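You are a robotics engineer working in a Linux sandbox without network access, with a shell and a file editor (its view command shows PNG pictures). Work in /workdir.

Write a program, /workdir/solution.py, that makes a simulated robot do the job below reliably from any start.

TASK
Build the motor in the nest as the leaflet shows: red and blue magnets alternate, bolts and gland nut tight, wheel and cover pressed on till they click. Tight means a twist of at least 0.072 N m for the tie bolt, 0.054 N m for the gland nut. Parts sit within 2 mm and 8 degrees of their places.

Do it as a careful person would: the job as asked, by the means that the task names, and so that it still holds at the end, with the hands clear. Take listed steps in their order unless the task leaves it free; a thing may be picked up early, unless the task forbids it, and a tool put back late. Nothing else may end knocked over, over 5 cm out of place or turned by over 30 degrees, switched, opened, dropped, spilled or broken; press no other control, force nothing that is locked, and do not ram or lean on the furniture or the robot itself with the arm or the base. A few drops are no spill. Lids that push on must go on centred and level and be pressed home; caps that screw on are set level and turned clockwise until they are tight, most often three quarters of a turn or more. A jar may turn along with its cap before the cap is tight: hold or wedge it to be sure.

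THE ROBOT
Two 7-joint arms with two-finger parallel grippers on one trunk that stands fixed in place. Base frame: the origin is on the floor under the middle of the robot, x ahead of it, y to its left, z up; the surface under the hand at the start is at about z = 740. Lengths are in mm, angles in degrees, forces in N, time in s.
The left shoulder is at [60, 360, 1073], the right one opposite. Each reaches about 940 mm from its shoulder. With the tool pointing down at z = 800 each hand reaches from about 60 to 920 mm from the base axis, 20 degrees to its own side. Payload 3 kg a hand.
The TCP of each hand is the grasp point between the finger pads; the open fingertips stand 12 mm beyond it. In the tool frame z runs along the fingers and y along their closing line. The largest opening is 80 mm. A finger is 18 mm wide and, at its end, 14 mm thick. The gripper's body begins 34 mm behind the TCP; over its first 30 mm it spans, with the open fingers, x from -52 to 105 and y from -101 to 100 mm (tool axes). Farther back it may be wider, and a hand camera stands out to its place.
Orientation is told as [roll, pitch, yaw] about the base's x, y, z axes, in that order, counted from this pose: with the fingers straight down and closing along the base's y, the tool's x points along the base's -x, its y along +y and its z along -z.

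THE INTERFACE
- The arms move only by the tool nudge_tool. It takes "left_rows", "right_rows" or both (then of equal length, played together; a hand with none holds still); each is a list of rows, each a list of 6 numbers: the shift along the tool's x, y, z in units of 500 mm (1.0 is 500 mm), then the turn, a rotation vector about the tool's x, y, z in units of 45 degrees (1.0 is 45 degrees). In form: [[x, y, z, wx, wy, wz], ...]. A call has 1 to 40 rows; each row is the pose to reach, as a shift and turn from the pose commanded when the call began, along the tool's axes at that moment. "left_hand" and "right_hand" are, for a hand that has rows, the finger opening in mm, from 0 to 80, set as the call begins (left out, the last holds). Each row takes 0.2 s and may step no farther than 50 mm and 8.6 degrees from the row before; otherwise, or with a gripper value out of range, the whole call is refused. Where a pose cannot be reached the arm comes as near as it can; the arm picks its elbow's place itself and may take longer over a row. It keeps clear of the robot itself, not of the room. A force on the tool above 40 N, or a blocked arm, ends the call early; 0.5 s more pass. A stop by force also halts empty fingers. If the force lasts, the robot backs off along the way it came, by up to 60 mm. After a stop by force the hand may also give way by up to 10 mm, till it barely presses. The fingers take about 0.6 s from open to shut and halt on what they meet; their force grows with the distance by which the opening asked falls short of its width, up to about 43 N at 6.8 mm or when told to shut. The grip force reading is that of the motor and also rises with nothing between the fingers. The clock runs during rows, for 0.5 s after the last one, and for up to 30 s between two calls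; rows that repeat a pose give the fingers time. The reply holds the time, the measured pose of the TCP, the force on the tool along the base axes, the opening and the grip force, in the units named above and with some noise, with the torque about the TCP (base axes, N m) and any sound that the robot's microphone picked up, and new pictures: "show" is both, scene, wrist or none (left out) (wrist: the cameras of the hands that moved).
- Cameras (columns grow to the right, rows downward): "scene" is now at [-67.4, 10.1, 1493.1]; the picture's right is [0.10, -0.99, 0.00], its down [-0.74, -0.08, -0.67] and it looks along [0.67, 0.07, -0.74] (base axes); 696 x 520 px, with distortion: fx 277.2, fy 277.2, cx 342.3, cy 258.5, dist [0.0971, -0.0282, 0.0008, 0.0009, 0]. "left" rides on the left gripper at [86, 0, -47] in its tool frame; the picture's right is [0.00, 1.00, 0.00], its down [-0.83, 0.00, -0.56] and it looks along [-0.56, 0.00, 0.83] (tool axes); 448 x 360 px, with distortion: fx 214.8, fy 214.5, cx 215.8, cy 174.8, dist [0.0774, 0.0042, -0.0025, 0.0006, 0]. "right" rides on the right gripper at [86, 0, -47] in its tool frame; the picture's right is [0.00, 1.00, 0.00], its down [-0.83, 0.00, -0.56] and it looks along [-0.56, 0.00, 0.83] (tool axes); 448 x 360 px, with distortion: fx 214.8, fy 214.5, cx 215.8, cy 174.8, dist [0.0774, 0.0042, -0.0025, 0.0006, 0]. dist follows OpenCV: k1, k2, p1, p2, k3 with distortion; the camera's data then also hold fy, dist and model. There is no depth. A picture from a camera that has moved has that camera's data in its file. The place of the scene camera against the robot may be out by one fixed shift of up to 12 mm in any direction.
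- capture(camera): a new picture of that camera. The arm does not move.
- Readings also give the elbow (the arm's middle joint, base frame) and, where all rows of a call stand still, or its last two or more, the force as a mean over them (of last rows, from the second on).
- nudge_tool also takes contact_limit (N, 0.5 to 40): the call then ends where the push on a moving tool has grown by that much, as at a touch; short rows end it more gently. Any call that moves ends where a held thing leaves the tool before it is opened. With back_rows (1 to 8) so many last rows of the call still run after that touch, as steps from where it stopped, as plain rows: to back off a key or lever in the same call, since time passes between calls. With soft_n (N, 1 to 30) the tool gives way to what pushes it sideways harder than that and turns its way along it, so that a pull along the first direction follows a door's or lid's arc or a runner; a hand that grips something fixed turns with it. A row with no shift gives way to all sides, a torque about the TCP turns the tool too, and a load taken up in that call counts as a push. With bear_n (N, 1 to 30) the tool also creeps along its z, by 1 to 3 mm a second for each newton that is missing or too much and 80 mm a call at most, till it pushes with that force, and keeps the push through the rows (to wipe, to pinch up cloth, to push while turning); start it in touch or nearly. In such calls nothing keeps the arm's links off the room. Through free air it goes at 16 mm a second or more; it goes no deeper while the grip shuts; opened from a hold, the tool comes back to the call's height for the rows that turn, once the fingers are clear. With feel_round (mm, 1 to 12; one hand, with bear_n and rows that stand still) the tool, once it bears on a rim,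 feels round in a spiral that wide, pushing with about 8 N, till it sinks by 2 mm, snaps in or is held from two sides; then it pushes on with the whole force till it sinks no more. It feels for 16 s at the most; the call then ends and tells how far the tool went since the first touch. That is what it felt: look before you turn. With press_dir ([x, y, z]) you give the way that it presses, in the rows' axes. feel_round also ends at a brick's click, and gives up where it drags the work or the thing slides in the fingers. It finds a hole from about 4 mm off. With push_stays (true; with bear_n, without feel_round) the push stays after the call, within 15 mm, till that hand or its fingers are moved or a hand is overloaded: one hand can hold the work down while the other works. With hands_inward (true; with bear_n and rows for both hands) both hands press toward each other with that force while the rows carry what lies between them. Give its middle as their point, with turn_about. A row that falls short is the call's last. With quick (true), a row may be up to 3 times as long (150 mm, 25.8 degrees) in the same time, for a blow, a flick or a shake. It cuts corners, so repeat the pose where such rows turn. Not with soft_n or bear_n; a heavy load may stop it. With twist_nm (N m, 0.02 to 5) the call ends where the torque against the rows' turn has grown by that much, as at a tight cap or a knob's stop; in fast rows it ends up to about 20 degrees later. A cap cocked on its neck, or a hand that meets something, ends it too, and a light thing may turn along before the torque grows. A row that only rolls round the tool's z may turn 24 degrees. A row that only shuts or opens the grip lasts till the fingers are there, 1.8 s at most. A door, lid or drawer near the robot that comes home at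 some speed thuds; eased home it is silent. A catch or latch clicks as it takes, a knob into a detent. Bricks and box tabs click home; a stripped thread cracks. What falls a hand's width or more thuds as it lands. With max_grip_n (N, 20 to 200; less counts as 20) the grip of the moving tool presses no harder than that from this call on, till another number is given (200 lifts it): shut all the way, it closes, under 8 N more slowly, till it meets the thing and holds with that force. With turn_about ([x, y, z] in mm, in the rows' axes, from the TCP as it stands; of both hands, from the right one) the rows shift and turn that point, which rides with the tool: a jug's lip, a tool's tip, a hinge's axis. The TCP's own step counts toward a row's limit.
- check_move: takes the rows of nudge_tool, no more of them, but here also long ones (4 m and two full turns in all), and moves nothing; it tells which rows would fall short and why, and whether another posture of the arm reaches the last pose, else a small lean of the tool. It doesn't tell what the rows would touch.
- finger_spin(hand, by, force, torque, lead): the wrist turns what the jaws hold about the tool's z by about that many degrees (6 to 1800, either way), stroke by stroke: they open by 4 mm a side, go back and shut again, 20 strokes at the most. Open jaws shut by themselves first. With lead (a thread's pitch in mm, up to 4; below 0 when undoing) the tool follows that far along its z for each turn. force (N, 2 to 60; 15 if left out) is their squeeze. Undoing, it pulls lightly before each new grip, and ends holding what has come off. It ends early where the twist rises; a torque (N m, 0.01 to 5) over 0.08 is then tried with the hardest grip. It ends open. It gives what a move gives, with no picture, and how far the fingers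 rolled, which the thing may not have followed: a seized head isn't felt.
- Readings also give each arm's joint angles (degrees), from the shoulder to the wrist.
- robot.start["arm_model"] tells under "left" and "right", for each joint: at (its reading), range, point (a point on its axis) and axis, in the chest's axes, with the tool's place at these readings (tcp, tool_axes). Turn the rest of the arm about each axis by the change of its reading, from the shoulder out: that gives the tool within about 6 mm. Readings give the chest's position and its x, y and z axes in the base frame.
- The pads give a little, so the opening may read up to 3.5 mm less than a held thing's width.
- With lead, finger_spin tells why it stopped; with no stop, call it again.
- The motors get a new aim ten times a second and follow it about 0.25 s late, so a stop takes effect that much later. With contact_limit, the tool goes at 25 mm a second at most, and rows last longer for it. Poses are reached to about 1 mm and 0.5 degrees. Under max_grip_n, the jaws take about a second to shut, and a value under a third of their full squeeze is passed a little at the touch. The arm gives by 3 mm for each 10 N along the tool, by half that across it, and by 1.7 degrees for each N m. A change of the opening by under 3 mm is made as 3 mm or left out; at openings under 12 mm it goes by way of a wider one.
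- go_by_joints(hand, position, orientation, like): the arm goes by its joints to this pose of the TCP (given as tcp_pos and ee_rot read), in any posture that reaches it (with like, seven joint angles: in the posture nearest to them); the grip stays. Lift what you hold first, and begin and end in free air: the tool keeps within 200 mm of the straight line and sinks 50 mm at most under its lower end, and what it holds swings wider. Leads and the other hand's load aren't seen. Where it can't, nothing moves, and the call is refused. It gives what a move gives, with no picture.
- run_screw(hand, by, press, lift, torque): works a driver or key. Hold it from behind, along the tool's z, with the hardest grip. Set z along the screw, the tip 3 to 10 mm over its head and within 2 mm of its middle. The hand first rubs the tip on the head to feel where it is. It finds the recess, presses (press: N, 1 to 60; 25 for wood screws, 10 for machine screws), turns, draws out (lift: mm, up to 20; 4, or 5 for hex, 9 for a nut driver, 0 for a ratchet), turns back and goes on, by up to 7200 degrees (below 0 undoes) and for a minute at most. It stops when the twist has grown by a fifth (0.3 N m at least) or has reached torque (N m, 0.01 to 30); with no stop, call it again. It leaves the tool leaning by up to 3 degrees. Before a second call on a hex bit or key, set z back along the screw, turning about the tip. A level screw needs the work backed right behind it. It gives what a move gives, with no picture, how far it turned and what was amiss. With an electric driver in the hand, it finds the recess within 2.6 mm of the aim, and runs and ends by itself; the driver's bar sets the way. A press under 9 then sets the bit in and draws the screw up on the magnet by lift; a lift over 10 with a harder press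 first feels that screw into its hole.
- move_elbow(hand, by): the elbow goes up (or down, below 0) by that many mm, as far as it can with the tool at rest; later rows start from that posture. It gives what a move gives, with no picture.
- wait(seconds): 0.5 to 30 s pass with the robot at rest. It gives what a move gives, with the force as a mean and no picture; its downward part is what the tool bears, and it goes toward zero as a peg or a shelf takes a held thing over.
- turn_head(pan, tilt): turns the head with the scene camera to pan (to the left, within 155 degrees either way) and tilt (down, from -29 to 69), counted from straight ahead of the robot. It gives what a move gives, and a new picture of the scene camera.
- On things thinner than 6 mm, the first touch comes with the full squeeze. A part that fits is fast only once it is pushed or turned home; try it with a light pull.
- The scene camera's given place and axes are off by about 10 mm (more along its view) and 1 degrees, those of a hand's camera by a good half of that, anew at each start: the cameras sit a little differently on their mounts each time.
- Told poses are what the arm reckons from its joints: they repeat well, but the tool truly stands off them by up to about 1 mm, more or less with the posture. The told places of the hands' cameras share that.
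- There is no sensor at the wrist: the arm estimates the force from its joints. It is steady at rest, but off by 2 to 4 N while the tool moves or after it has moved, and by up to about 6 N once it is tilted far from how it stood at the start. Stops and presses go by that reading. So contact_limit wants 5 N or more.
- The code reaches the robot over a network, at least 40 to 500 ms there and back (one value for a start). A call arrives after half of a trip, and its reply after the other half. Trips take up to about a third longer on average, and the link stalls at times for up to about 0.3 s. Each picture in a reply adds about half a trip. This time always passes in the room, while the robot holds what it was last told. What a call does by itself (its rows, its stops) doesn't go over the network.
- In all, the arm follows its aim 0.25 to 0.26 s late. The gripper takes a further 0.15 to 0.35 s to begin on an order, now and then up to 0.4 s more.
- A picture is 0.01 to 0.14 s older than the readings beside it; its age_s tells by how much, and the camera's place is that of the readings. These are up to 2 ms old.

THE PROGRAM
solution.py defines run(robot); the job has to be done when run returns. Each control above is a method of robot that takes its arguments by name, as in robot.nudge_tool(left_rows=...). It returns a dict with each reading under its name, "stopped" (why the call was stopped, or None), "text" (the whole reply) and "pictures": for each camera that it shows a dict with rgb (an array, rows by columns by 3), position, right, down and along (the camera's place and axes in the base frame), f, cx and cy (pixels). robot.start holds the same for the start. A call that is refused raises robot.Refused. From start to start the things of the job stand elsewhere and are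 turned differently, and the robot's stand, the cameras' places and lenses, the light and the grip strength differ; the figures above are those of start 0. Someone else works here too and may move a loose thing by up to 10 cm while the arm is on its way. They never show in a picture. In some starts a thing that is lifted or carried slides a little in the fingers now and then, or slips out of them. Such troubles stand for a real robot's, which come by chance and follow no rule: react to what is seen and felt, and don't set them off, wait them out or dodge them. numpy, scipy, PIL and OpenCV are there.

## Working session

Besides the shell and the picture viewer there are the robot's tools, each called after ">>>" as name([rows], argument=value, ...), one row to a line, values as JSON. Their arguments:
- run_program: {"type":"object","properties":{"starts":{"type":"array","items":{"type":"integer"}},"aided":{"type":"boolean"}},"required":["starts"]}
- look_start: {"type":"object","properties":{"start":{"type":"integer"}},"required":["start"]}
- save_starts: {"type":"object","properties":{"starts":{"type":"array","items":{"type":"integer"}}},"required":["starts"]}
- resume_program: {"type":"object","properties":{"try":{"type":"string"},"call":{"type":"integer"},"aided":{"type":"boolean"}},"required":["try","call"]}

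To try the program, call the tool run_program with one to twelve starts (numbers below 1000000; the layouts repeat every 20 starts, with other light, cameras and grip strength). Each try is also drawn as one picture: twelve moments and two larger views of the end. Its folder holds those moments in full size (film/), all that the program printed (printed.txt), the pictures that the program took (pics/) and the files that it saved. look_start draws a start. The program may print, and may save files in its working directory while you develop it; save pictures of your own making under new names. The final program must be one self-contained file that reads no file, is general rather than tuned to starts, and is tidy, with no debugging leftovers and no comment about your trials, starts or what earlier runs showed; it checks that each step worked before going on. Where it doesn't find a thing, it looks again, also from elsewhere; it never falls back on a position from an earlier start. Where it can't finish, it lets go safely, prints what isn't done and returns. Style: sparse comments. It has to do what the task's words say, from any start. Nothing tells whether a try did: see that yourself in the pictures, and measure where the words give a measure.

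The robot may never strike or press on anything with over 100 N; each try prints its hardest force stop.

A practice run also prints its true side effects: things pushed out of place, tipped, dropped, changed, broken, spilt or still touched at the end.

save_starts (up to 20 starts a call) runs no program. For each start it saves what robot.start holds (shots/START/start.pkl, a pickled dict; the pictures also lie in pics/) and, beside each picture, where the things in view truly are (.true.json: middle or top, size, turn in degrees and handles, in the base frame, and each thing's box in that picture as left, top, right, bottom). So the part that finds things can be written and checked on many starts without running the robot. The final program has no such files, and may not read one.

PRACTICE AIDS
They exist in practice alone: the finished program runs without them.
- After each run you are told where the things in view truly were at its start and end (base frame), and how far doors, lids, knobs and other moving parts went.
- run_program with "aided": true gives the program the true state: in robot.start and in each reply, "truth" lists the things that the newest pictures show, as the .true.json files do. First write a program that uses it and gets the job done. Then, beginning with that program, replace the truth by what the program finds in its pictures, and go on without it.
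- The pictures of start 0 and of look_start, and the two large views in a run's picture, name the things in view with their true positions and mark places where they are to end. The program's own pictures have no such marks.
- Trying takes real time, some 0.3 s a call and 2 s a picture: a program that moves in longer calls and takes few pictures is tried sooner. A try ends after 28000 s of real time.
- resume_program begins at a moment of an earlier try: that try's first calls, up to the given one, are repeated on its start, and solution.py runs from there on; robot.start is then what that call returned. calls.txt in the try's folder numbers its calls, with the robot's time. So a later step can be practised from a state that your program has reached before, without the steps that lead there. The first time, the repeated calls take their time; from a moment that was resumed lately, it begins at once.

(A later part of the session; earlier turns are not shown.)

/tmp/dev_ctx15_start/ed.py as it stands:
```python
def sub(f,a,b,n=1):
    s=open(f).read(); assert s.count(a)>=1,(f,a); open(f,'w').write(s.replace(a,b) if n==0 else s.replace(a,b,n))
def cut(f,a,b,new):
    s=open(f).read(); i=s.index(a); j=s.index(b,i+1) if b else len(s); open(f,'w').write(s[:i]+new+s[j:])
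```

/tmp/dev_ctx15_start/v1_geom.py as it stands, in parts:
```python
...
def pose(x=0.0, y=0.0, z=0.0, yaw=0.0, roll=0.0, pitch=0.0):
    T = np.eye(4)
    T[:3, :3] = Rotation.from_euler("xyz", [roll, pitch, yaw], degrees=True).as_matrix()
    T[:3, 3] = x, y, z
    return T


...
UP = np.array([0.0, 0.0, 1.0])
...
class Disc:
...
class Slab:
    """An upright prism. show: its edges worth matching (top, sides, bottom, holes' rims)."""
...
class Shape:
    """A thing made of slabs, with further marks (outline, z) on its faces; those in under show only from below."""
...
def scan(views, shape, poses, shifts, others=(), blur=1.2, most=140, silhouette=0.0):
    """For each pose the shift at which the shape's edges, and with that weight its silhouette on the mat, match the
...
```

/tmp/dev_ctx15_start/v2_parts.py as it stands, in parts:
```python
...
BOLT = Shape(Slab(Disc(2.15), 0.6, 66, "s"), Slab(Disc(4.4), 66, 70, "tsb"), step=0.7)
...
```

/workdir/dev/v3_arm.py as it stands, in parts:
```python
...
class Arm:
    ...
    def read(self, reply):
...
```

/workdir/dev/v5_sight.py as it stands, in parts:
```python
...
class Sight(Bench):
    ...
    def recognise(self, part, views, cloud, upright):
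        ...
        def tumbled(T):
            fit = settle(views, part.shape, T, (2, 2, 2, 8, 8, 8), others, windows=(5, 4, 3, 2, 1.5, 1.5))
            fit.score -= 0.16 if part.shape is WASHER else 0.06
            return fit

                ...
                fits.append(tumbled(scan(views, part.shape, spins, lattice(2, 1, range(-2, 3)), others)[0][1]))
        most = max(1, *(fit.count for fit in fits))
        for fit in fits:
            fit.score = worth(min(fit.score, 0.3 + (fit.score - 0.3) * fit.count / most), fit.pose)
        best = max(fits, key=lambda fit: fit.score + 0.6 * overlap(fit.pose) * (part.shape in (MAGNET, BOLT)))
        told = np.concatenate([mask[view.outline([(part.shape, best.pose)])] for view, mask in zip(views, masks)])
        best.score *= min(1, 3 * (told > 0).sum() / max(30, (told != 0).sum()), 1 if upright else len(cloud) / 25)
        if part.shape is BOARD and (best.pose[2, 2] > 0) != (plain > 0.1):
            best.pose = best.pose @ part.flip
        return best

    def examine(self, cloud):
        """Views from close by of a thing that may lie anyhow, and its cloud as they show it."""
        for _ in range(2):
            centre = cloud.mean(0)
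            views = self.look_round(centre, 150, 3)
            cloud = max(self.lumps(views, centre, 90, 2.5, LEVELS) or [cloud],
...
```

```bash
cd /workdir/dev; cat v2_parts.py; cat /tmp/r2.py; cat x1.py x7.py
```

```text
# ---------------------------------------------------------------- the kit (mm; z = 0 is a thing's underside)

BOLT_HOLES = corners(23.5)
SLOTS = [(11.8, 0.0), (0.0, 11.8), (-11.8, 0.0), (0.0, -11.8)]

NEST = Shape(Slab(box(61, 61), 0, 6, "t"),
             Slab(box(42.5, 42.5, cut=6), 6, 40, "ts", [(Disc(19.5), 36.2, 41), Disc(5.3)]),
             *(Slab(box(*((4.6, 6.5, s * 35, t * 20.7) if k else (6.5, 4.6, t * 20.7, s * 35))), 40, 45)
               for k in (0, 1) for s in (-1, 1) for t in (-1, 1)),
             marks=[(Disc(19.5), 40), (Disc(5.3), 36.2)], step=2.0)
FLANGE = Shape(Slab(box(30, 30, cut=3), 3, 10, "ts", [(Disc(13.2), 6, 11), Disc(7)]),
               Slab(Disc(24.7), 10, 13.5, "", [Disc(13.6)]), Slab(Disc(19), 0, 3, "", [Disc(7)]),
               marks=[(Disc(14.2), 13.5), (Disc(7.1), 6), (Disc(24), 13.7), *((Disc(2.2, *c), 10) for c in BOLT_HOLES)],
               under=[(box(30, 30, cut=3), 3), (Disc(19), 0), (Disc(7), 0), *((Disc(2.2, *c), 3) for c in BOLT_HOLES)])
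SHIELD = Shape(Slab(box(30, 30, cut=3), 0, 12.3, "ts", [Disc(6)]),
               Slab(Disc(23.9), 12.3, 16.2, "th", [Disc(21.6)]),
               *(Slab(Disc(2.6, *c), 12.3, 17) for c in corners(11.3)),
               *(Slab(Disc(1.3, *c), 17, 23.5) for c in corners(11.3)),
               marks=[(Disc(6), 12.5), *((Disc(2.55, *c), 12.3) for c in BOLT_HOLES)],
               under=[(Disc(13.2), 0), *((Disc(2.55, *c), 0) for c in BOLT_HOLES), (box(30, 30, cut=3), 0)])
ROTOR = Shape(Slab(Disc(3.5), 0, 1.4), Slab(Disc(4.8), 1.4, 40, "sb"), Slab(Disc(6.5), 40, 45), Slab(Disc(16.4), 45, 76.5, "tsb"),
              Slab(Disc(4.8), 76.5, 107, "ts"), Slab(Disc(2.9), 107, 114.6, "ts"), step=1.0,
              marks=[(box(6.2, 2.2, x, y) if y else box(2.2, 6.2, x, y), 76.7) for x, y in SLOTS])
STATOR = Shape(Slab(box(29.7, 29.7, cut=17), 0, 52, "tsbh", [Disc(24.8)]), Slab(Disc(24.8), 4, 44, "", [Disc(17.5)]),
               Slab(box(2, 8, -32), 30, 42), under=[(Disc(24.8), 0)], step=1.6)
BEARING = Shape(Slab(Disc(12.9), 0.3, 7.9, "tb", [Disc(5)]), marks=[(Disc(10.7), 7.9), (Disc(7.1), 7.9), (Disc(4.95), 7.9)])
INNER_RACE = Shape(Slab(Disc(12.9), 0.3, 7.9), marks=[(Disc(7.1), 7.9)])
RING = Shape(Slab(Disc(16), 0.3, 3, "tb"), Slab(Disc(8), 3, 7.8, "th", [Disc(4.9)]), under=[(Disc(4.9), 0.3)])
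WASHER = Shape(Slab(Disc(12), 0, 1.4, "t", [Disc(5.3)]))
MAGNET = Shape(Slab(box(6, 2), 1.2, 28.4, "tsb"), Slab(box(5.2, 1.2), 0, 29.6, "tb"), step=0.7)
BOLT = Shape(Slab(Disc(2.15), 0.6, 66, "s"), Slab(Disc(4.4), 66, 70, "tsb"), step=0.7)
BOLT_HOLE = Shape(Slab(Disc(4), 62, 63, "h", [Disc(2.55)]), step=0.7)
BOARD = Shape(Slab(Disc(20.3), 0, 1.6, "t", [Disc(6.5)]), Slab(box(2.8, 6.2, -16), 1.6, 7.6, "t"),
              marks=[(Disc(3.1, *c), 1.6) for c in corners(11.3)],
              under=[(Disc(20.3), 0), (Disc(6.5), 0), *((Disc(3.1, *c), 0) for c in corners(11.3))])
WHEEL = Shape(Slab(Disc(12), 0, 9, "tsb"), Slab(Disc(6.5), 9, 10, "h", [Disc(3)]), step=1.0)
COVER = Shape(Slab(Disc(26.6), 0, 21.3, "tsb"), Slab(Disc(25), 21.3, 23), Slab(Disc(7.5), 23, 32, "th", [Disc(4.8)]),
              under=[(Disc(24.3), 0)], step=1.6)
NUT = Shape(Slab(Disc(11.8), 0, 11, "sb"), Slab(Disc(11), 11, 15, "th", [Disc(3.8)]), under=[(Disc(7.7), 0)], step=1.0)
DRIVER = Shape(Slab(Disc(3), 0, 85), Slab(Disc(13), 85, 118), Slab(box(6, 3.3, -24.7), 102, 108, "t"),
               Slab(rounded(20.8, 6), 118, 217, "tsb"), Slab(box(17, 17), 113, 221), step=1.6,
               marks=[(box(5, 1), 221), (box(1, 5), 221)])

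# Fixtures in the nest's frame.
TRAY = Shape(Slab(box(22, 110, 80, 298), 0, 8, "t"),
             *(Slab(Disc(r, 80, y), 8, z) for y in (211, 269, 327, 385) for r, z in ((8, 16.8), (4.4, 24))), step=4)
MAGNET_RACK = Shape(Slab(box(16, 72, -50, -170), 0, 16, "t"), step=4)
BOLT_RACK = Shape(Slab(box(14, 72, 105, -145), 0, 46, "t"), step=4)
TOOL_STAND = Shape(Slab(box(35, 95, 100, -350), 0, 70, "t"), step=4)
ROTOR_STAND = Shape(Slab(box(26, 26, 75, 125, cut=5), 0, 44, "th", [Disc(5.3, 75, 125)]), step=2)
BOARD_STAND = Shape(Slab(Disc(21, -35, -310), 0, 6), Slab(Disc(9, -35, -310), 6, 16.8))
FIXTURES = [NEST, TRAY, MAGNET_RACK, BOLT_RACK, TOOL_STAND, ROTOR_STAND, BOARD_STAND]
NEST_PLATE = Shape(NEST.slabs[0])
PROPS = Shape(Slab(Disc(4, 100, -395), 0, 100), Slab(Disc(17, 100, -395), 90, 198), Slab(box(100, 130, 395, 450), 0, 110), step=50)
WALLS = Shape(Slab(box(900, 50, 0, 705), 0, 900), Slab(box(50, 900, 525, 0), 0, 900), step=50)
LEAFLET = Shape(*(Slab(box(85 - 6.25 * k, 107, 82 + 6.25 * k, y), 0, 19.2 * (k + 1)) for k in range(13) for y in (-107, 107)),
                step=50)


class Hold:
    """Where the jaws can pinch a part: the width there, a point on its axis, how far the TCP stays short of that point,
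    the turns of the jaws that suit (None: any) and how far they may sit off the middle. With placing, the part can go
    into the motor from this hold; with ends, the jaws close along its axis, out from it by that much."""

    def __init__(self, width, z, short=0.0, jaws=None, aside=0.0, placing=False, girth=0.0, ends=False, out=0.0):
        self.width, self.short, self.jaws, self.aside, self.placing, self.out = width, short, jaws, aside, placing, out
        self.girth, self.ends, self.frame = max(girth, width), ends, pose(z=z, roll=90 * ends)


class Part:
    """seat and home are poses in the nest's frame; the part looks the same after each period of turn (0: round) and,
    with flips, upside down. Over its seat it meets the motor at the height entry and may be let go below the height
    loose. It is aimed at the part named onto. plug: the middle of its white connector, and its period without that.
    press: the opening with which the fingertips can press it down."""

    def __init__(self, name, shape, seat, entry, loose, holds, period=0, flips=False, home=None, onto=None, plug=None,
                 press=None):
        self.name, self.shape, self.seat, self.entry, self.loose, self.holds = name, shape, seat, entry, loose, holds
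        self.period, self.flips, self.home, self.onto, self.plug, self.press = period, flips, home, onto, plug, press
        body = max(shape.slabs, key=lambda slab: slab.outline.r ** 2 * (slab.z1 - slab.z0))
        self.flip, self.slender = pose(z=body.z0 + body.z1, roll=180), shape.height > 2 * holds[0].width
        self.pose, self.lost, self.oriented, self.fitted, self.fast, self.colour = None, False, True, False, False, 0

    @property
    def middle(self):
        return apply(self.pose, self.shape.middle)


def kit():
    square, eight, wide, flat = (0, 90, 180, 270), range(0, 360, 45), (90, 270), (0, 180)

    def top(*numbers):
        return Hold(*numbers, placing=True)

    def ends(length):
        return Hold(length, length / 2, 8, flat, ends=True)

    def bearing(name, z, entry, loose, short, y, onto):
        return Part(name, BEARING, pose(z=z), entry, loose, [top(25.6, 5.5, short)], 0, True, pose(80, y, 17), onto,
                    press=13 if onto else 0)

    parts = [
        Part("flange", FLANGE, pose(z=37), 6, 4.5, [top(60, 7, 7, square, 20)], 90),
        bearing("front bearing", 44, 7, 6.2, 9, 211, None),
        Part("rotor", ROTOR, pose(z=12), 40, 5,
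             [top(9.6, 94), Hold(32.8, 56), Hold(9.6, 28), Hold(31.5, 60.7, 8, flat, ends=True, out=12)], 90),
        *(Part(f"magnet {i + 1}", MAGNET, None, 30, 18,
               [top(12, 27, 0, wide), Hold(12, 1, 0, wide), Hold(4, 1, 0, flat), ends(29.6)],
               180, True, pose(-50, -116 - 36 * i, 4), "rotor") for i in range(4)),
        Part("balance ring", RING, pose(z=88.5), 38.5, 15, [top(32, 2, 5.5), top(16, 6, 9.8)], home=pose(80, 327, 17),
             onto="rotor", press=13),
        Part("stator", STATOR, pose(z=47.5), 80, 3, [top(59.4, 49, 2, eight), Hold(59.4, 8, 6, eight)], 360,
             plug=((-32, 0, 39), 45)),
        bearing("rear bearing", 97, 30, 12, 6, 269, "rotor"),
        Part("washer", WASHER, pose(z=105), 22, 10, [top(24, 1.2, 6)], 0, True, pose(80, 385, 17), "rotor", press=13),
        Part("shield", SHIELD, pose(z=97.5), 30, 3, [top(60, 9, 6, square, 20)], 90),
        *(Part(f"bolt {i + 1}", BOLT, pose(*c, 47), 63, 24,
               [Hold(4.4, 55.5, placing=True, girth=8.8), Hold(4.4, 34), Hold(4.4, 12), ends(69.6)],
               home=pose(105, -91 - 36 * i, 4), onto="shield") for i, c in enumerate(BOLT_HOLES)),
        Part("driver", DRIVER, pose(100, -306, 5), 65, 2, [top(42, 199, 0, square), Hold(42, 135, 0, square)], 360,
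             home=pose(100, -306, 5)),
        Part("hall board", BOARD, pose(z=114.5), 12.5, 5, [top(40.6, 1.2, 7.5)], 360, home=pose(-35, -310, 17), onto="shield",
             plug=((-16, 0, 5), 90)),
        Part("wheel", WHEEL, pose(z=119), 8, 4.5, [top(24, 6.5, 7.7)], flips=True, onto="rotor", press=0),
        Part("cover", COVER, pose(z=110), 20, 3.2, [top(53.2, 17, 2)], onto="shield", press=0),
        Part("gland nut", NUT, pose(z=137), 6, 4.6, [top(23.6, 10, 4)], onto="cover"),
    ]
    return {p.name: p for p in parts}
exec(open('/workdir/dev/dv.py').read())
import sys
LEAF=pickle.load(open(HERE+'/leaflets.pkl','rb'))
for f in sorted(glob.glob('/tmp/cases/*.pkl'))[int(sys.argv[1])::2]:
    c=pickle.load(open(f,'rb')); run,n=c['run'],c['n']; vs=[load(run,k) for k in [x for x in numbers(run) if x>=n][:3]]
    job=job_at(vs[0],0); job.leaflet=job.nest@LEAF[int(run.split('start')[1])%20]; p=job.parts[c['name']]; p.pose=None; m=apply(job.nest,c['true'])
    clouds=job.lumps(vs,m,90,2.5,LEVELS); cloud=max(clouds,key=lambda near: np.exp(-np.linalg.norm(near-m,axis=1)/15).sum())
    fit=job.recognise(p,vs,cloud,False); old=max(c['fits'],key=lambda g:g[1]); out=[]
    for T,s in ((old[0],old[1]),(fit.pose,fit.score)):
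        P=inv(job.nest)@T; t,tt=tilt_of(P),c['tt']; dt=min(abs(t-tt),abs(180-t-tt) if p.flips or p.shape is STATOR else 999); e=np.linalg.norm(apply(P,p.shape.middle)-c['true'])
        out+=['BAD' if dt>8 or e>(46 if p.name=='driver' else 5) or s<.28 else 'ok',round(s,2),round(t),round(e,1)]
    print(run,n,p.name,c['tt'],len(c['cloud']),len(cloud),*out,'FLIP' if p.shape is BOLT and old[0][:3,2]@fit.pose[:3,2]<0 else '',flush=True)
def setup(robot):
    robot=Spy(robot,N0); job=JOB[0]=Job(robot)
    if STATE: restore(job,STATE)
    return job
def main(job, last=99):
    steps = job.steps()[getattr(job,'done',0):last]
    if STATE or job.persist(job.survey, tries=2):
        while steps and job.persist(*steps[0][:2]): steps.pop(0)
    if job.nest is not None: job.persist(job.withdraw, tries=3)
    say("not done: " + steps[0][1].name if steps else "the motor is built", f"t={job.robot.t:.0f}")
DROP=set(); FLIP=set(); RNG=[None]
_travel=Bench.travel
def travel(job, arm, T, gap=None, **o):
    if arm.part and arm.part.name in DROP and apart(arm.target,T)>60:
        DROP.discard(arm.part.name); arm.lift_elbow()
        rows=job.route(arm,T,arm.gap); k=min(int(RNG[0].integers(6,10) if arm.part.shape in (BOLT,DRIVER) else RNG[0].integers(3,8)),len(rows)-3)
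        arm.play(rows[:k]); part,arm.part=arm.part,None
        arm.play(rows[k:k+2],gap=arm.hold.girth+12)
        part.pose,part.lost=arm.load,True
        raise Trouble(f'DROPPED {part.name} row {k} of {len(rows)} at {rel(job,part.pose)}')
    return _travel(job,arm,T,gap,**o)
Bench.travel=travel
def flipped_takeovers(job, arm, part):
    G, holds, _, _ = grasps(part, False)
    return [(G[i], holds[i], 0.0) for i in np.flatnonzero((G[:,2,2] > 0.999) & (holds == part.holds[-1 if part.shape is STATOR else 0]))]
_insert=Job.insert
def insert(job, arm):
    part=arm.part
    if part.name in FLIP:
        FLIP.discard(part.name); print('TURNING OVER',part.name)
        job.takeovers=lambda *a: flipped_takeovers(job,*a); job.placements=lambda *a: ([0.0],None)
        try: ok=job.hand_over(arm)
        finally: del job.takeovers, job.placements
        if ok:
            job.set_aside(job.other(arm)); part.lost=True
            raise Trouble(f'DROPPED {part.name} row 0 turned over')
    return _insert(job,arm)
Job.insert=insert
ODDS=dict(flange=.1,bearing=.2,rotor=.35,magnet=.15,ring=.25,stator=.1,washer=.7,shield=.15,bolt=.3,driver=.12,board=.5,wheel=.3,cover=.3,nut=.3)
TURNS=dict()
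def run(robot):
  try:
    job=setup(robot); RNG[0]=np.random.default_rng(int(robot.start['pictures']['scene']['rgb'].astype(int).sum()))
    DROP.update(k for k in job.parts if RNG[0].random()<ODDS[tn(k)]); FLIP.update(k for k in job.parts if RNG[0].random()<TURNS.get(tn(k),0))
    say('drops:',', '.join(k for k in job.parts if k in DROP),'| flips:',', '.join(k for k in job.parts if k in FLIP))
    job.persist(job.survey,tries=2); failed=[]
    for step,part,_ in job.steps():
        if part.name in failed or step.__name__ in ('tighten','put_away') and 'driver' in failed: continue
        try: ok=job.persist(step,part,tries=5)
        except RuntimeError: ok=False; print('TIME LIMIT')
        except Exception as e: ok=False; traceback.print_exc(file=_LOG); say('ERR',repr(e))
        if not ok:
            part=job.parts['driver'] if step.__name__=='tighten' else part
            failed.append(part.name); say('FAILED',part.name,f't={job.robot.t:.0f}')
            if part.name in ('flange','rotor','stator','shield','cover'): break
            job.persist(job.withdraw,tries=2)
            if part.lost: part.pose=None
    job.persist(job.withdraw,tries=2); say('end',failed,f't={job.robot.t:.0f}')
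  except Exception as e: traceback.print_exc(file=_LOG); say('ERR',repr(e))
```

```bash
cd /workdir/dev; cat v8_job.py
```

```text
# ---------------------------------------------------------------- the job

def spiral(k, step):
    return step * np.sqrt(k) * np.array([np.cos(2.4 * k), np.sin(2.4 * k)])


class Job(Hands):
    def holding(self, part):
        return next((arm for arm in self.arms if arm.part is part), None)

    def holder(self, part):
        """The arm that holds the part from above, once it is fetched."""
        driver, arm = self.parts["driver"], self.holding(part)
        if arm and not (arm.hold.placing and lean(arm.grasp) < 45):
            self.set_aside(arm)
        if part is not driver and not self.holding(part):
            self.rake(part)
            self.put_back(driver)
        return self.holding(part) or self.fetch(part)

    def rake(self, part):
        """Where the part lies in a tight spot, pushes it out over the mat with the driver's bit."""
        driver, known = self.parts["driver"], {}
        if part.lost or apply(part.pose, part.shape.points)[:, 2].min() > TABLE + 3 or self.trouble(part, part.pose) < 30:
            return
        if not self.holding(driver) and not any(self.stroke(part, p.arm, p.grasp, known) for p in self.picks(driver)[:1]):
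            return
        arm, span = self.holder(driver), 7
        for _ in range(24):
            view = self.look(arm, self.viewpoint(arm, self.face(part), heading(arm.tool), 270, 7, part))
            self.check_grasp(arm, view)
            view.blockers.append((DRIVER, arm.load))
            part.lost = not self.confirm(part, [view], span, 0.4)
            stroke = None if part.lost else self.stroke(part, arm, arm.grasp, known)
            if stroke is None:
                return
            (T, way), span = stroke, 16
            self.travel(arm, shifted(T, z=part.shape.height + 6), rest=2)
            arm.move(shifted(T, z=-5), step=4, contact_limit=6, rest=2)
            if arm.tool[2, 3] < T[2, 3]:
                T = shifted(T, z=arm.tool[2, 3] - T[2, 3] + 0.8)
                arm.move(shifted(T, *way * (STROKE + 3.5)), contact_limit=9, rest=1)
                part.pose = shifted(part.pose, *way * max(0, (arm.tool - T)[:3, 3] @ way - 5))
                arm.move(shifted(arm.target, *-2.5 * way))

    def lower(self, arm, T, entry):
        """Goes down to T, the part meeting the motor that far over it; returns how far above T the hand was stopped."""
        for _ in range(3):
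            before = arm.force[2]
            stopped = arm.move(T, contact_limit=7, rest=2)
            height = arm.tool[2, 3] - T[2, 3]
            if not stopped or height < 1 or arm.force[2] - before > 3 or entry - 5 < height < entry + 1:
                break
        return height

    def sink(self, arm, T):
        """Takes the part down to T as far as the fingers allow. Where it catches on a rim, it is pushed a little harder,
        then felt in; if that fails too, it is lifted clear and the answer is false."""
        part, drop = arm.part, self.drop(arm.part, [T], arm.hold)[0]
        limit = max(drop + 1.2, part.loose)
        arm.move(shifted(T, z=part.entry + 2), step=12, rest=2)
        height = drop + self.lower(arm, shifted(T, z=drop), part.entry - drop)
        for options in ({}, {"feel_round": 2.5}):
            if height > limit:
                arm.bear(8 if options else 11, 3, **options)
                caught, height = height, arm.tool[2, 3] - T[2, 3]
                if limit < height < caught - 3:
                    height = drop + self.lower(arm, shifted(arm.target, z=drop - height), -9)
        if -3 < height <= limit and apart(arm.tool, T) < 4.5:
            return True
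        arm.move(shifted(arm.target, z=max(4, part.entry + 6 - height)), step=6)
        return False

    def insert(self, arm):
        """Brings the held part down into its place, as far as the fingers allow; returns that place."""
        part, misses = arm.part, 0
        for attempt in range(6):
            (cost, *_), (goal, *_) = self.placements(arm, part, arm.grasp, arm.hold, arm.tool)
            if not np.isfinite(cost):
                break
            before = arm.grasp
            view = self.look(arm, shifted(goal, z=part.entry + (38 if part.shape is MAGNET else 9)) @ arm.grasp)
            if not self.check_grasp(arm, view, attempt > 0) and part.shape is not DRIVER:
                break
            if np.abs(untwist(inv(before) @ arm.grasp)).max() > 3:
                continue
            if part.shape is MAGNET and misses:
                rotor, turn = self.parts["rotor"], inv(self.goal(part)) @ goal
                self.follow(rotor, [view], [(MAGNET, arm.load)])
                goal = self.goal(part) @ turn
            if part.shape is BOLT:
                hole = settle([view], BOLT_HOLE, goal, (0.8, 0.8, 0.03, 0.03, 0.03, 0.03), [(BOLT, arm.load)], windows=(2.5, 2, 1.5))
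                goal = hole.pose if hole.score > 0.5 else goal
            if self.sink(arm, shifted(goal, *spiral(misses, 1.0)) @ arm.grasp):
                return goal
            misses += 1
        if not (part.slender and self.hand_over(arm)):
            self.set_aside(arm)
        raise Trouble(f"the {part.name} did not go in")

    def press(self, arm, part, force):
        """Presses the part down with the fingertips."""
        poses = np.array([pose(*part.pose[:3, 3], yaw) @ DOWN for yaw in heading(arm.tool) + np.arange(0, 360, 30)])
        poses[:, 2, 3] += self.rise(spread(poses, fingers(part.press).skin(3)), 0, 0)
        T = poses[np.argmin(arm.strain(poses) + 0.02 * np.abs(arm.swing(poses) - arm.swing(arm.tool)))]
        arm.move(shifted(arm.target, z=max(0, T[2, 3] + 10 - arm.target[2, 3])), step=8, rest=2)
        arm.move(shifted(T, z=10), gap=part.press, rest=4)
        if arm.gap > part.press + 4:
            arm.grip(arm.gap + 10)
            raise Trouble(f"the fingers did not shut over the {part.name}")
        arm.move(shifted(T, z=-1), step=2, contact_limit=6, rest=2)
        arm.bear(force, 6)
        height = arm.tool[2, 3] - T[2, 3]
        arm.move(shifted(arm.target, z=8), step=4)
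        return height

    def inspect(self, arm, part):
        """Looks at the part from two sides and tells whether it sits in its place."""
        point = self.face(part) + UP * 6
        first = self.viewpoint(arm, point, heading(arm.tool), 110, 30, *self.parts.values())
        views = [self.look(arm, first, 80),
                 self.look(arm, self.viewpoint(arm, point, self.sideways(arm, first), 110, 30, *self.parts.values()))]
        if part.onto:
            self.follow(self.parts[part.onto], views, self.around(point, self.parts[part.onto]))
        if part.shape is MAGNET:
            part.pose, part.lost = self.goal(part), not self.in_slot(part, views)
            return not part.lost
        others = self.around(point, part)
        if part.shape is ROTOR:
            self.follow(part, views, others, 45)
        goal = part.pose
        seated = settle(views, part.shape, goal, (0.7, 0.7, 0.7, 1, 1, 3), others)
        tilts = [goal] + [about(part.middle, 9 * np.r_[way, 0]) @ goal for way in Disc(1).p[::3]]
        T = scan(views, part.shape, [shifted(T, z=z) for T in tilts for z in (4, 12)], lattice(3, 1.5, range(-3, 5)), others)[0][1]
        askew = settle(views, part.shape, T, (1.5, 1.5, 2, 5, 5, 3), others)
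        off = untwist(inv(goal) @ askew.pose)
        sunk = apply(inv(goal) @ askew.pose, part.shape.points)[:, 2].min() < -0.8
        tilted = np.linalg.norm(off[3:5]) > 6 and not (part.slender or sunk or part.press)
        if askew.score > max(0.5, seated.score + 0.08) and askew.count > max(30, 0.8 * seated.count) and (off[2] > 2.5 or tilted):
            part.pose = askew.pose
            return False
        part.lost = seated.score < 0.42 or self.uncovered(part, views)
        if part.period:
            part.pose = shifted(seated.pose, z=goal[2, 3] - seated.pose[2, 3])
        if part.plug and not part.lost:
            self.orient(part, views)
        return not part.lost and abs(wrap(yaw_of(inv(goal) @ part.pose))) < 6.5

    def choose_slot(self, magnet):
        """Gives the magnet the next free slot of its colour: blue on the nest's x axis, red on its y axis."""
        views = self.look_round(self.face(magnet), 115, 1, magnet)
        magnet.lost = not self.confirm(magnet, views, 7)
        points = apply(magnet.pose, [(x, 0, z) for x in (-3, 0, 3) for z in range(3, 29, 2)])
        red = self.redness(views, points[unhidden(points, views[0].camera[:3, 3], self.around(points[0], magnet))])
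        if magnet.lost or abs(red) < 0.25:
            raise Trouble(f"the {magnet.name} does not show its colour")
        taken = [p.seat[:2, 3] for p in self.parts.values() if p.fitted and p.shape is MAGNET]
        free = [s for s in range(int(red > 0), 4, 2) if not any(np.allclose(SLOTS[s], place) for place in taken)]
        if not free:
            raise Trouble(f"there is no slot left for the {magnet.name}")
        magnet.seat, magnet.colour = pose(*SLOTS[free[0]], 59, 90 * (free[0] + 1)), np.sign(red)

    def in_place(self, part, high=2.0):
        """Whether the part has already come to its place, or no more than so high over it."""
        if part.lost:
            self.find(part)
        if part.pose is None or part.seat is None:
            return False
        offs = [inv(self.goal(part)) @ P for P in self.guises(part)]
        return any(apart(off, np.eye(4)) < 2.5 and off[2, 3] < high and tilt_of(off) < 6
                   and (not part.period or abs(wrap(yaw_of(off), part.period)) < 6.5) for off in offs)

    def bring(self, part):
        """Gets the part to its place, unless it is there, and returns the arm that is at work there."""
        if not self.in_place(part):
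            if part.shape is MAGNET and part.pose is not None:
                self.choose_slot(part)
            arm = self.holder(part)
            clicks, goal = arm.clicks, self.insert(arm)
            if part.shape in (WHEEL, COVER) and arm.clicks == clicks:
                arm.bear(28, 8)
            part.fast = arm.clicks > clicks
            self.let_go(arm, goal)
            return arm
        arm = min(self.arms, key=lambda a: np.linalg.norm(a.shoulder - part.middle))
        self.send_home(self.other(arm))
        self.travel(arm, pose(*self.face(part) + UP * 70, arm.bearing(part.pose)) @ DOWN)
        part.pose = self.goal(part)
        return arm

    def fit(self, part):
        arm = self.bring(part)
        proud = self.press(arm, part, 10) if part.press is not None else 0
        if not self.inspect(arm, part) or proud > 2.5:
            part.pose = shifted(self.goal(part), z=proud) if proud > 2.5 else part.pose
            raise Trouble(f"the {part.name} does not sit in its place")

    def click_on(self, part):
        arm = self.bring(part)
        clicks = arm.clicks
        proud = 0 if part.fast else self.press(arm, part, 35)
        part.fast |= arm.clicks > clicks
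        if not self.inspect(arm, part) or not part.fast:
            part.pose = shifted(self.goal(part), z=max(2.5, proud)) if not (part.fast or part.lost) else part.pose
            raise Trouble(f"the {part.name} has not clicked home")

    def screw_on(self, nut):
        there = self.in_place(nut, nut.loose)
        arm = self.holder(nut)
        nut.pose, arm.part = self.goal(nut) if there else self.insert(arm), None
        for _ in range(4):
            nut.fast = "torque" in (arm.call("finger_spin", by=1200, force=15, torque=0.08, lead=1.25)["stopped"] or "")
            if nut.fast:
                break
        if not self.inspect(arm, nut) or not nut.fast:
            raise Trouble("the gland nut is not tight")

    def square_up(self, rotor):
        """Turns the rotor so that its slots are square to the nest."""
        for _ in range(2):
            if abs(wrap(yaw_of(inv(self.goal(rotor)) @ rotor.pose), 90)) > 3:
                arm = self.fetch(rotor)
                turn = wrap(yaw_of(inv(self.goal(rotor)) @ arm.load), 90)
                arm.move(about(arm.load[:3, 3], -turn * UP) @ arm.target, rest=2)
                self.let_go(arm)
                self.inspect(arm, rotor)

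    def tighten(self, bolt):
        arm, head = self.holder(self.parts["driver"]), apply(bolt.pose, (0, 0, 70))
        for attempt in range(5):
            tip = head + np.r_[spiral(attempt, 2.0), 6]
            self.check_grasp(arm, self.look(arm, shifted(self.driving(arm, arm.grasp, tip), z=12)), attempt > 0)
            arm.move(self.driving(arm, arm.grasp, tip), step=8, rest=2)
            clicks = arm.clicks
            arm.call("run_screw", by=3600, press=10, lift=4)
            if arm.clicks > clicks and arm.load[2, 3] < head[2] - 4.4:
                bolt.pose = shifted(bolt.pose, z=-3)
                return
        raise Trouble(f"the {bolt.name} is not tight")

    def put_back(self, tool):
        if tool.lost:
            self.find(tool)
        if not self.holding(tool) and np.linalg.norm((tool.pose - self.goal(tool))[:3, 3]) < 8:
            return
        arm = self.holder(tool)
        self.let_go(arm, self.insert(arm))
        views = [self.look(arm, self.viewpoint(arm, self.face(tool), heading(arm.tool), 90, 40, tool), 80)]
        if not self.confirm(tool, views, 4):
            tool.lost = True
            raise Trouble(f"the {tool.name} is not back in its stand")

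    def put_away(self, driver):
        """Rakes out the parts that are still to come while the driver is in the hand, and puts it back."""
        for part in self.parts.values():
            if self.holding(driver) and part.home is None and not part.fitted:
                self.rake(part)
        self.put_back(driver)

    def steps(self):
        """The leaflet's steps: what to do, with which part, and the words for it."""
        parts = list(self.parts.values())
        fits, bolts, (driver, board, wheel, cover, nut) = [(self.fit, p, "fitted") for p in parts[:-5]], parts[-9:-5], parts[-5:]
        square = self.square_up, self.parts["rotor"], "set square"
        return [*fits[:3], square, *fits[3:7], square, *fits[7:],
                *((self.tighten, bolt, "tightened") for bolt in bolts), (self.put_away, driver, "put back"),
                (self.fit, board, "fitted"), (self.click_on, wheel, "pressed on"), (self.click_on, cover, "pressed on"),
                (self.screw_on, nut, "screwed on")]

    def persist(self, step, *arguments, tries=8):
        for _ in range(tries):
            try:
                step(*arguments)
                return True
            except (Trouble, self.robot.Refused) as trouble:
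                print(trouble)
        return False

    def withdraw(self):
        for arm in self.arms:
            if arm.part is self.parts["driver"]:
                self.persist(self.put_back, arm.part, tries=1)
            if arm.part and not self.persist(self.set_aside, arm, tries=3):
                arm.move(shifted(arm.target, z=TABLE - arm.target[2, 3]), contact_limit=7)
                self.let_go(arm)
            self.send_home(arm)


def run(robot):
    job = Job(robot)
    steps = job.steps()
    if job.persist(job.survey, tries=2):
        while steps and job.persist(*steps[0][:2]):
            steps.pop(0)[1].fitted = True
    if job.nest is not None:
        job.persist(job.withdraw, tries=3)
    print("not done: " + ", ".join(f"{part.name} {done}" for _, part, done in steps) if steps else "the motor is built")
```

```bash
cd /workdir/dev; python3 - <<'E'
exec(open('ed.py').read())
sub('v2_parts.py','''BOLT_HOLE = Shape(Slab(Disc(4), 62''','''BOLT_HEAD = Shape(BOLT.slabs[1], step=0.7)
BOLT_HOLE = Shape(Slab(Disc(4), 62''')
sub('v5_sight.py','''            best.pose = best.pose @ part.flip
        return best
''','''            best.pose = best.pose @ part.flip
        if part.shape is BOLT:
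            shifts = np.array([k * best.pose[:3, 2] + z * UP for k in range(-7, 8) for z in range(-2, 3)])
            T = scan(views, BOLT_HEAD, [best.pose, best.pose @ part.flip], shifts, others, blur=1.0)[0][1]
            if T[:3, 2] @ best.pose[:3, 2] < 0:
                best.pose = tumbled(T).pose
        return best
''')
E
grep -n "def scan" -A32 v1_geom.py; cat v4_bench.py; wc -l /tmp/r2_?.log
```

```text
443:def scan(views, shape, poses, shifts, others=(), blur=1.2, most=140, silhouette=0.0):
444-    """For each pose the shift at which the shape's edges, and with that weight its silhouette on the mat, match the
445-    pictures best: [(score, pose)], best first."""
446-    found = []
447-    for T in poses:
448-        total, weight = 0.0, 1e-6
449-        for view in views:
450-            back = inv(view.camera)
451-            P, _, _, _, n = visible_edges(view, shape, back @ T, others)
452-            if len(P) < 12:
453-                continue
454-            pick = np.linspace(0, len(P) - 1, min(most, len(P))).astype(int)
455-            uv = view.pixels(apply(back @ T, P[pick])[None] + (shifts @ back[:3, :3].T)[:, None])
456-            along = np.c_[n[pick, 0] ** 2 - n[pick, 1] ** 2, 2 * n[pick, 0] * n[pick, 1]]
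457-            match = ((sample(view.field(blur), uv) * along).sum(-1) * view.within(uv, 1)).mean(1)
458-            total = total + len(P) * (match + (silhouette and silhouette * view.contrast(shape, T, shifts)))
459-            weight += len(P)
460-        found.append((float(np.max(total) / weight), shifted(T, *shifts[np.argmax(total)])))
461-    return sorted(found, key=lambda f: -f[0])
462-
463-
464-def settle(views, shape, T, sigma, others=(), **options):
465-    """The shape's pose near T as the pictures show it; sigma is the doubt in shift and turn about its middle."""
466-    middle = apply(T, shape.middle)
467-
468-    def moved(x):
469-        return shifted(about(middle, x[3:]) @ T, *x[:3])
470-
471-    fit = refine(views, shape, lambda x, view: inv(view.camera) @ moved(x), np.zeros(6), sigma, others, **options)
472-    fit.pose = moved(fit.x)
473-    return fit


# ---------------------------------------------------------------- moving about the bench

class Bench:
    """What is known to stand where, and moves that keep clear of it."""

    def __init__(self, robot):
        self.robot = robot
        self.arms = [Arm(robot, "left"), Arm(robot, "right")]
        self.parts = kit()
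        self.nest = self.leaflet = None

    def other(self, arm):
        return self.arms[arm is self.arms[0]]

    def things(self, *without):
        return [(shape, self.nest) for shape in FIXTURES] + [
            (p.shape, p.pose) for p in self.parts.values() if p.pose is not None and p not in without]

    def props(self):
        return [(PROPS, self.nest), (LEAFLET, self.nest @ pose(180) if self.leaflet is None else self.leaflet)]

    def around(self, point, *without):
        return [(shape, T) for shape, T in self.things(*without) if shape.distance(apply(inv(T), point)) < 130]

    def goal(self, part):
        """Where the part belongs, judged from the part that it goes onto."""
        T = self.nest @ part.seat
        if part.onto:
            base = self.parts[part.onto]
            seat = self.nest @ base.seat
            turn = yaw_of(inv(seat) @ base.pose)
            B = base.pose @ pose(yaw=-turn + (wrap(turn, base.period) if base.period else 0))
            T = shifted(B, z=seat[2, 3] - B[2, 3]) @ inv(base.seat) @ part.seat
        return T

    def rise(self, points, side, above, *without):
        """How far each set of points has to rise to clear all things by these margins."""
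        x, y, z = np.moveaxis(points, -1, 0)
        need = TABLE + above - z
        low, high = points.min((0, 1)), points.max((0, 1))
        for shape, T in self.things(*without) + self.props() + [(WALLS, self.nest)]:
            for slab in shape.slabs:
                corners = apply(T, slab.points)
                a, b = corners.min(0) - side, corners.max(0) + (side, side, above)
                if (b < low).any() or (a[:2] > high[:2]).any():
                    continue
                near = (z < b[2]) & (x > a[0]) & (x < b[0]) & (y > a[1]) & (y < b[1])
                if near.any():
                    near[near] = hull(corners).outside(points[near]) < side
                    need[near] = np.maximum(need[near], b[2] - z[near])
        return need.max(-1)

    def rested(self, part, T):
        """The pose next to T in which the part lies flat on what is under it; T if there is none."""
        turns = lattice(12, 1.5)
        poses = np.array([about(apply(T, part.shape.middle), turn) @ T for turn in turns])
        ups = self.rise(spread(poses, np.vstack([part.shape.points, part.shape.skin(4)])), -2, 0, part)
        i = np.argmin(ups + 0.015 * np.linalg.norm(turns, axis=1))
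        return shifted(poses[i], z=ups[i]) if abs(wrap(tilt_of(poses[i]), 90)) < 2.8 and -4 < ups[i] < 1.2 else T

    def bulk(self, arm, poses, gap):
        """Points on the hand, its fingers and its load at these poses."""
        points = [fingers(round(gap)).skin(8)]
        if arm.part:
            points.append(apply(inv(arm.grasp), arm.part.shape.skin(8)))
        return np.concatenate([arm.body(poses), spread(poses, np.vstack(points))], 1)

    def route(self, arm, T, gap):
        """Rows that go up, across and down to T; a load is carried no higher than it must be."""
        A = arm.target
        line = np.array([A] + arm.between(A, T, 10.0, 2.5))
        floor, least = 25 if arm.part or apart(A, T) < 130 else 135, min(300, arm.stretch(A), arm.stretch(T))
        poses, z = line, line[:, 2, 3].copy()
        if arm.part and apart(A, T) > 60:
            z[1:-1] = z.min()
        along = np.linspace(0, max(apart(A, T), 4.0 * len(line)), len(line))
        fall = np.maximum(0, np.abs(along[:, None] - along) - 20)
        for _ in range(3):
            poses = np.array([arm.drawn_in(shifted(P, z=h - P[2, 3]), 0, least) for P, h in zip(line, z)])
            points = self.bulk(arm, poses, gap)
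            need = np.maximum(self.rise(points, 12, 14), TABLE + floor - points[..., 2].min(1))
            if arm.part:
                need = np.maximum(need, self.rise(spread(poses @ inv(arm.grasp), arm.part.shape.points), 28, 20))
            z = ((z + np.maximum(need, 0))[None] - fall).max(1)
            z = np.minimum(np.maximum.accumulate(z), np.maximum.accumulate(z[::-1])[::-1])
            if need.max() < 1:
                break
        if z.max() > max(TABLE + 480, A[2, 3] + 1, T[2, 3] + 1):
            raise Trouble(f"the {arm.side} hand has no free way")
        poses = [arm.drawn_in(shifted(P, z=h - P[2, 3]), 0, least) for P, h in zip(line, z)]
        step = 30.0 if arm.part else 45.0
        rows = arm.between(A, poses[0], step / 2) + poses[:1] if z[0] > A[2, 3] + 1 else [A]
        for P, following in zip(poses, poses[1:] + [None]):
            jump = following is not None and untwist(inv(rows[-1]) @ following)
            if following is None or np.linalg.norm(jump[:3]) > step or np.linalg.norm(jump[3:]) > 7.7:
                rows += arm.between(rows[-1], P, 48.0, 8.4)
        return rows + (poses[-1:] * 2 + arm.between(poses[-1], T, step / 2) if z[-1] > T[2, 3] + 1 else [T])

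    def travel(self, arm, T, gap=None, **options):
        if arm.cramped or abs(arm.joints[2]) > 70:
            self.send_home(arm)
        arm.lift_elbow()
        gap = None if arm.part else gap
        rows = self.route(arm, T, max(arm.gap, gap or 0))
        if gap is not None and gap > arm.opening + 1:
            rows = self.clear_first(arm, rows, gap)
        stopped = arm.play(rows, gap=gap, **options)
        if stopped:
            raise Trouble(f"the {arm.side} arm was stopped on its way ({stopped})")

    def clear_first(self, arm, rows, gap):
        """Plays the rows up to where the fingers have room to open that far, and returns the rest."""
        tight = self.rise(spread([arm.target] + rows, fingers(round(gap)).skin(8)), 4, 4) > 0
        n = min(int(np.argmin(tight)), len(rows) - 1)
        if n:
            arm.play(rows[:n])
        return rows[n:]

    def stand_back(self):
        for arm in self.arms:
            arm.move(shifted(arm.target, z=max(0, 1085 - arm.target[2, 3])), gap=80)
            arm.swing_to(arm.home)

    def send_home(self, arm):
        hang = max(0, apply(inv(arm.grasp), arm.part.shape.points)[:, 2].max() - 12) if arm.part else 0
        home = shifted(arm.home, z=hang)
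        if arm.cramped or np.abs(untwist(inv(home) @ arm.tool)).max() > 20:
            if arm.target[2, 3] < 1040 + hang:
                above = arm.drawn_in(pose(*arm.target[:2, 3], 1060 + hang, heading(arm.target)) @ DOWN, 15)
                if arm.play(self.route(arm, above, arm.gap)):
                    arm.move(shifted(arm.target, z=above[2, 3] - arm.target[2, 3]))
            if arm.tool[2, 3] < 1020 + hang:
                raise Trouble(f"the {arm.side} arm cannot get clear")
            arm.swing_to(home)

    def look(self, arm, T, gap=None):
        self.travel(arm, T, gap, rest=3, show=True)
        return arm.view()

    def viewpoint(self, arm, point, facing, height=115.0, slant=22.0, *without):
        """A free pose in reach from which the camera sees the point from about that direction and height."""
        poses, costs, things = [], [], self.around(point, *without)
        for turn, extra, less in itertools.product((0, 25, -25, 50, -50, 90, -90), (0, 25, 55, 100, 160), (0, 0.7 * slant)):
            h = height + extra
            ahead = MOUNT[0, 3] - h * np.tan(np.radians(slant - less))
            T = arm.leaned(pose(*point, facing + turn) @ pose(ahead, 0, h + MOUNT[2, 3]) @ DOWN, point)
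            poses.append(T)
            costs.append(0.6 * abs(turn) + 0.4 * extra + 0.5 * less + 0.3 * lean(T) + 0.5 * arm.strain(T))
        costs = np.where(self.rise(self.bulk(arm, poses, 80), 15, 16) > 0, np.inf, costs)
        order = [i for i in np.argsort(costs) if np.isfinite(costs[i])]
        if not order:
            raise Trouble(f"the {arm.side} hand cannot get a view")
        open_ones = (i for i in order if unhidden(np.array([point]), (poses[i] @ MOUNT)[:3, 3], things)[0])
        return poses[next(open_ones, order[0])]

    def sideways(self, arm, T):
        """The direction square to the pose's that leaves the wrist most room."""
        return heading(T) - arm.sign * 90 * np.sign(arm.swing(T) + 45)
  16 /tmp/r2_0.log
  19 /tmp/r2_1.log
  35 total
```

```bash
cd /workdir/dev; for i in $(seq 56); do pgrep -f r2.py >/dev/null || break; sleep 10; done; wc -l /tmp/r2_?.log; grep -h -E "BAD|FLIP" /tmp/r2_0.log /tmp/r2_1.log | cut -c1-160
```

```text
  110 /tmp/r2_0.log
  109 /tmp/r2_1.log
  219 total
036_start334 772 hall board 29.0 913 1064 BAD 0.52 151 5.5 ok 0.63 27 0.4 
036_start336 657 wheel 0.0 384 438 ok 0.48 0 0.7 BAD 0.49 24 2.6 
037_start346 334 bolt 4 88.0 178 232 BAD 0.32 91 6.3 ok 0.62 89 1.9 FLIP
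038_start360 655 hall board 25.0 1089 1246 BAD 0.54 156 5.5 ok 0.67 24 0.7 
038_start372 401 hall board 29.0 157 309 BAD 0.63 152 5.7 ok 0.83 29 0.4 
041_start380 582 hall board 40.0 793 955 BAD 0.32 151 4.0 ok 0.65 37 0.5 
041_start386 500 wheel 88.0 3 64 BAD 0.23 90 11.0 BAD 0.06 90 14.8 
041_start393 413 hall board 41.0 708 847 BAD 0.31 153 1.9 ok 0.72 39 1.4 
036_start334 563 bolt 3 88.0 293 343 ok 0.52 91 3.4 ok 0.52 89 0.8 FLIP
036_start336 586 hall board 28.0 1064 1187 BAD 0.63 152 5.8 ok 0.74 27 0.9 
036_start339 101 driver 9.0 8993 10570 BAD 0.23 0 40.9 BAD 0.22 1 41.5 
038_start365 525 hall board 37.0 844 1018 BAD 0.51 144 5.2 ok 0.72 34 0.5 
038_start375 513 hall board 28.0 985 1139 BAD 0.47 151 5.8 ok 0.6 27 0.8 
041_start380 610 hall board 37.0 739 928 BAD 0.43 144 5.2 ok 0.68 34 0.4 
041_start380 671 hall board 0.0 242 319 BAD 0.52 165 4.0 ok 0.74 4 1.1 
041_start381 156 magnet 1 90.0 191 219 BAD 0.38 46 4.0 ok 0.33 91 0.6 
041_start399 208 stator 0.0 5843 6534 BAD 0.8 180 5.0 BAD 0.8 180 5.0 
041_start399 501 hall board 28.0 1100 1227 BAD 0.54 152 6.2 ok 0.72 27 1.8 
```

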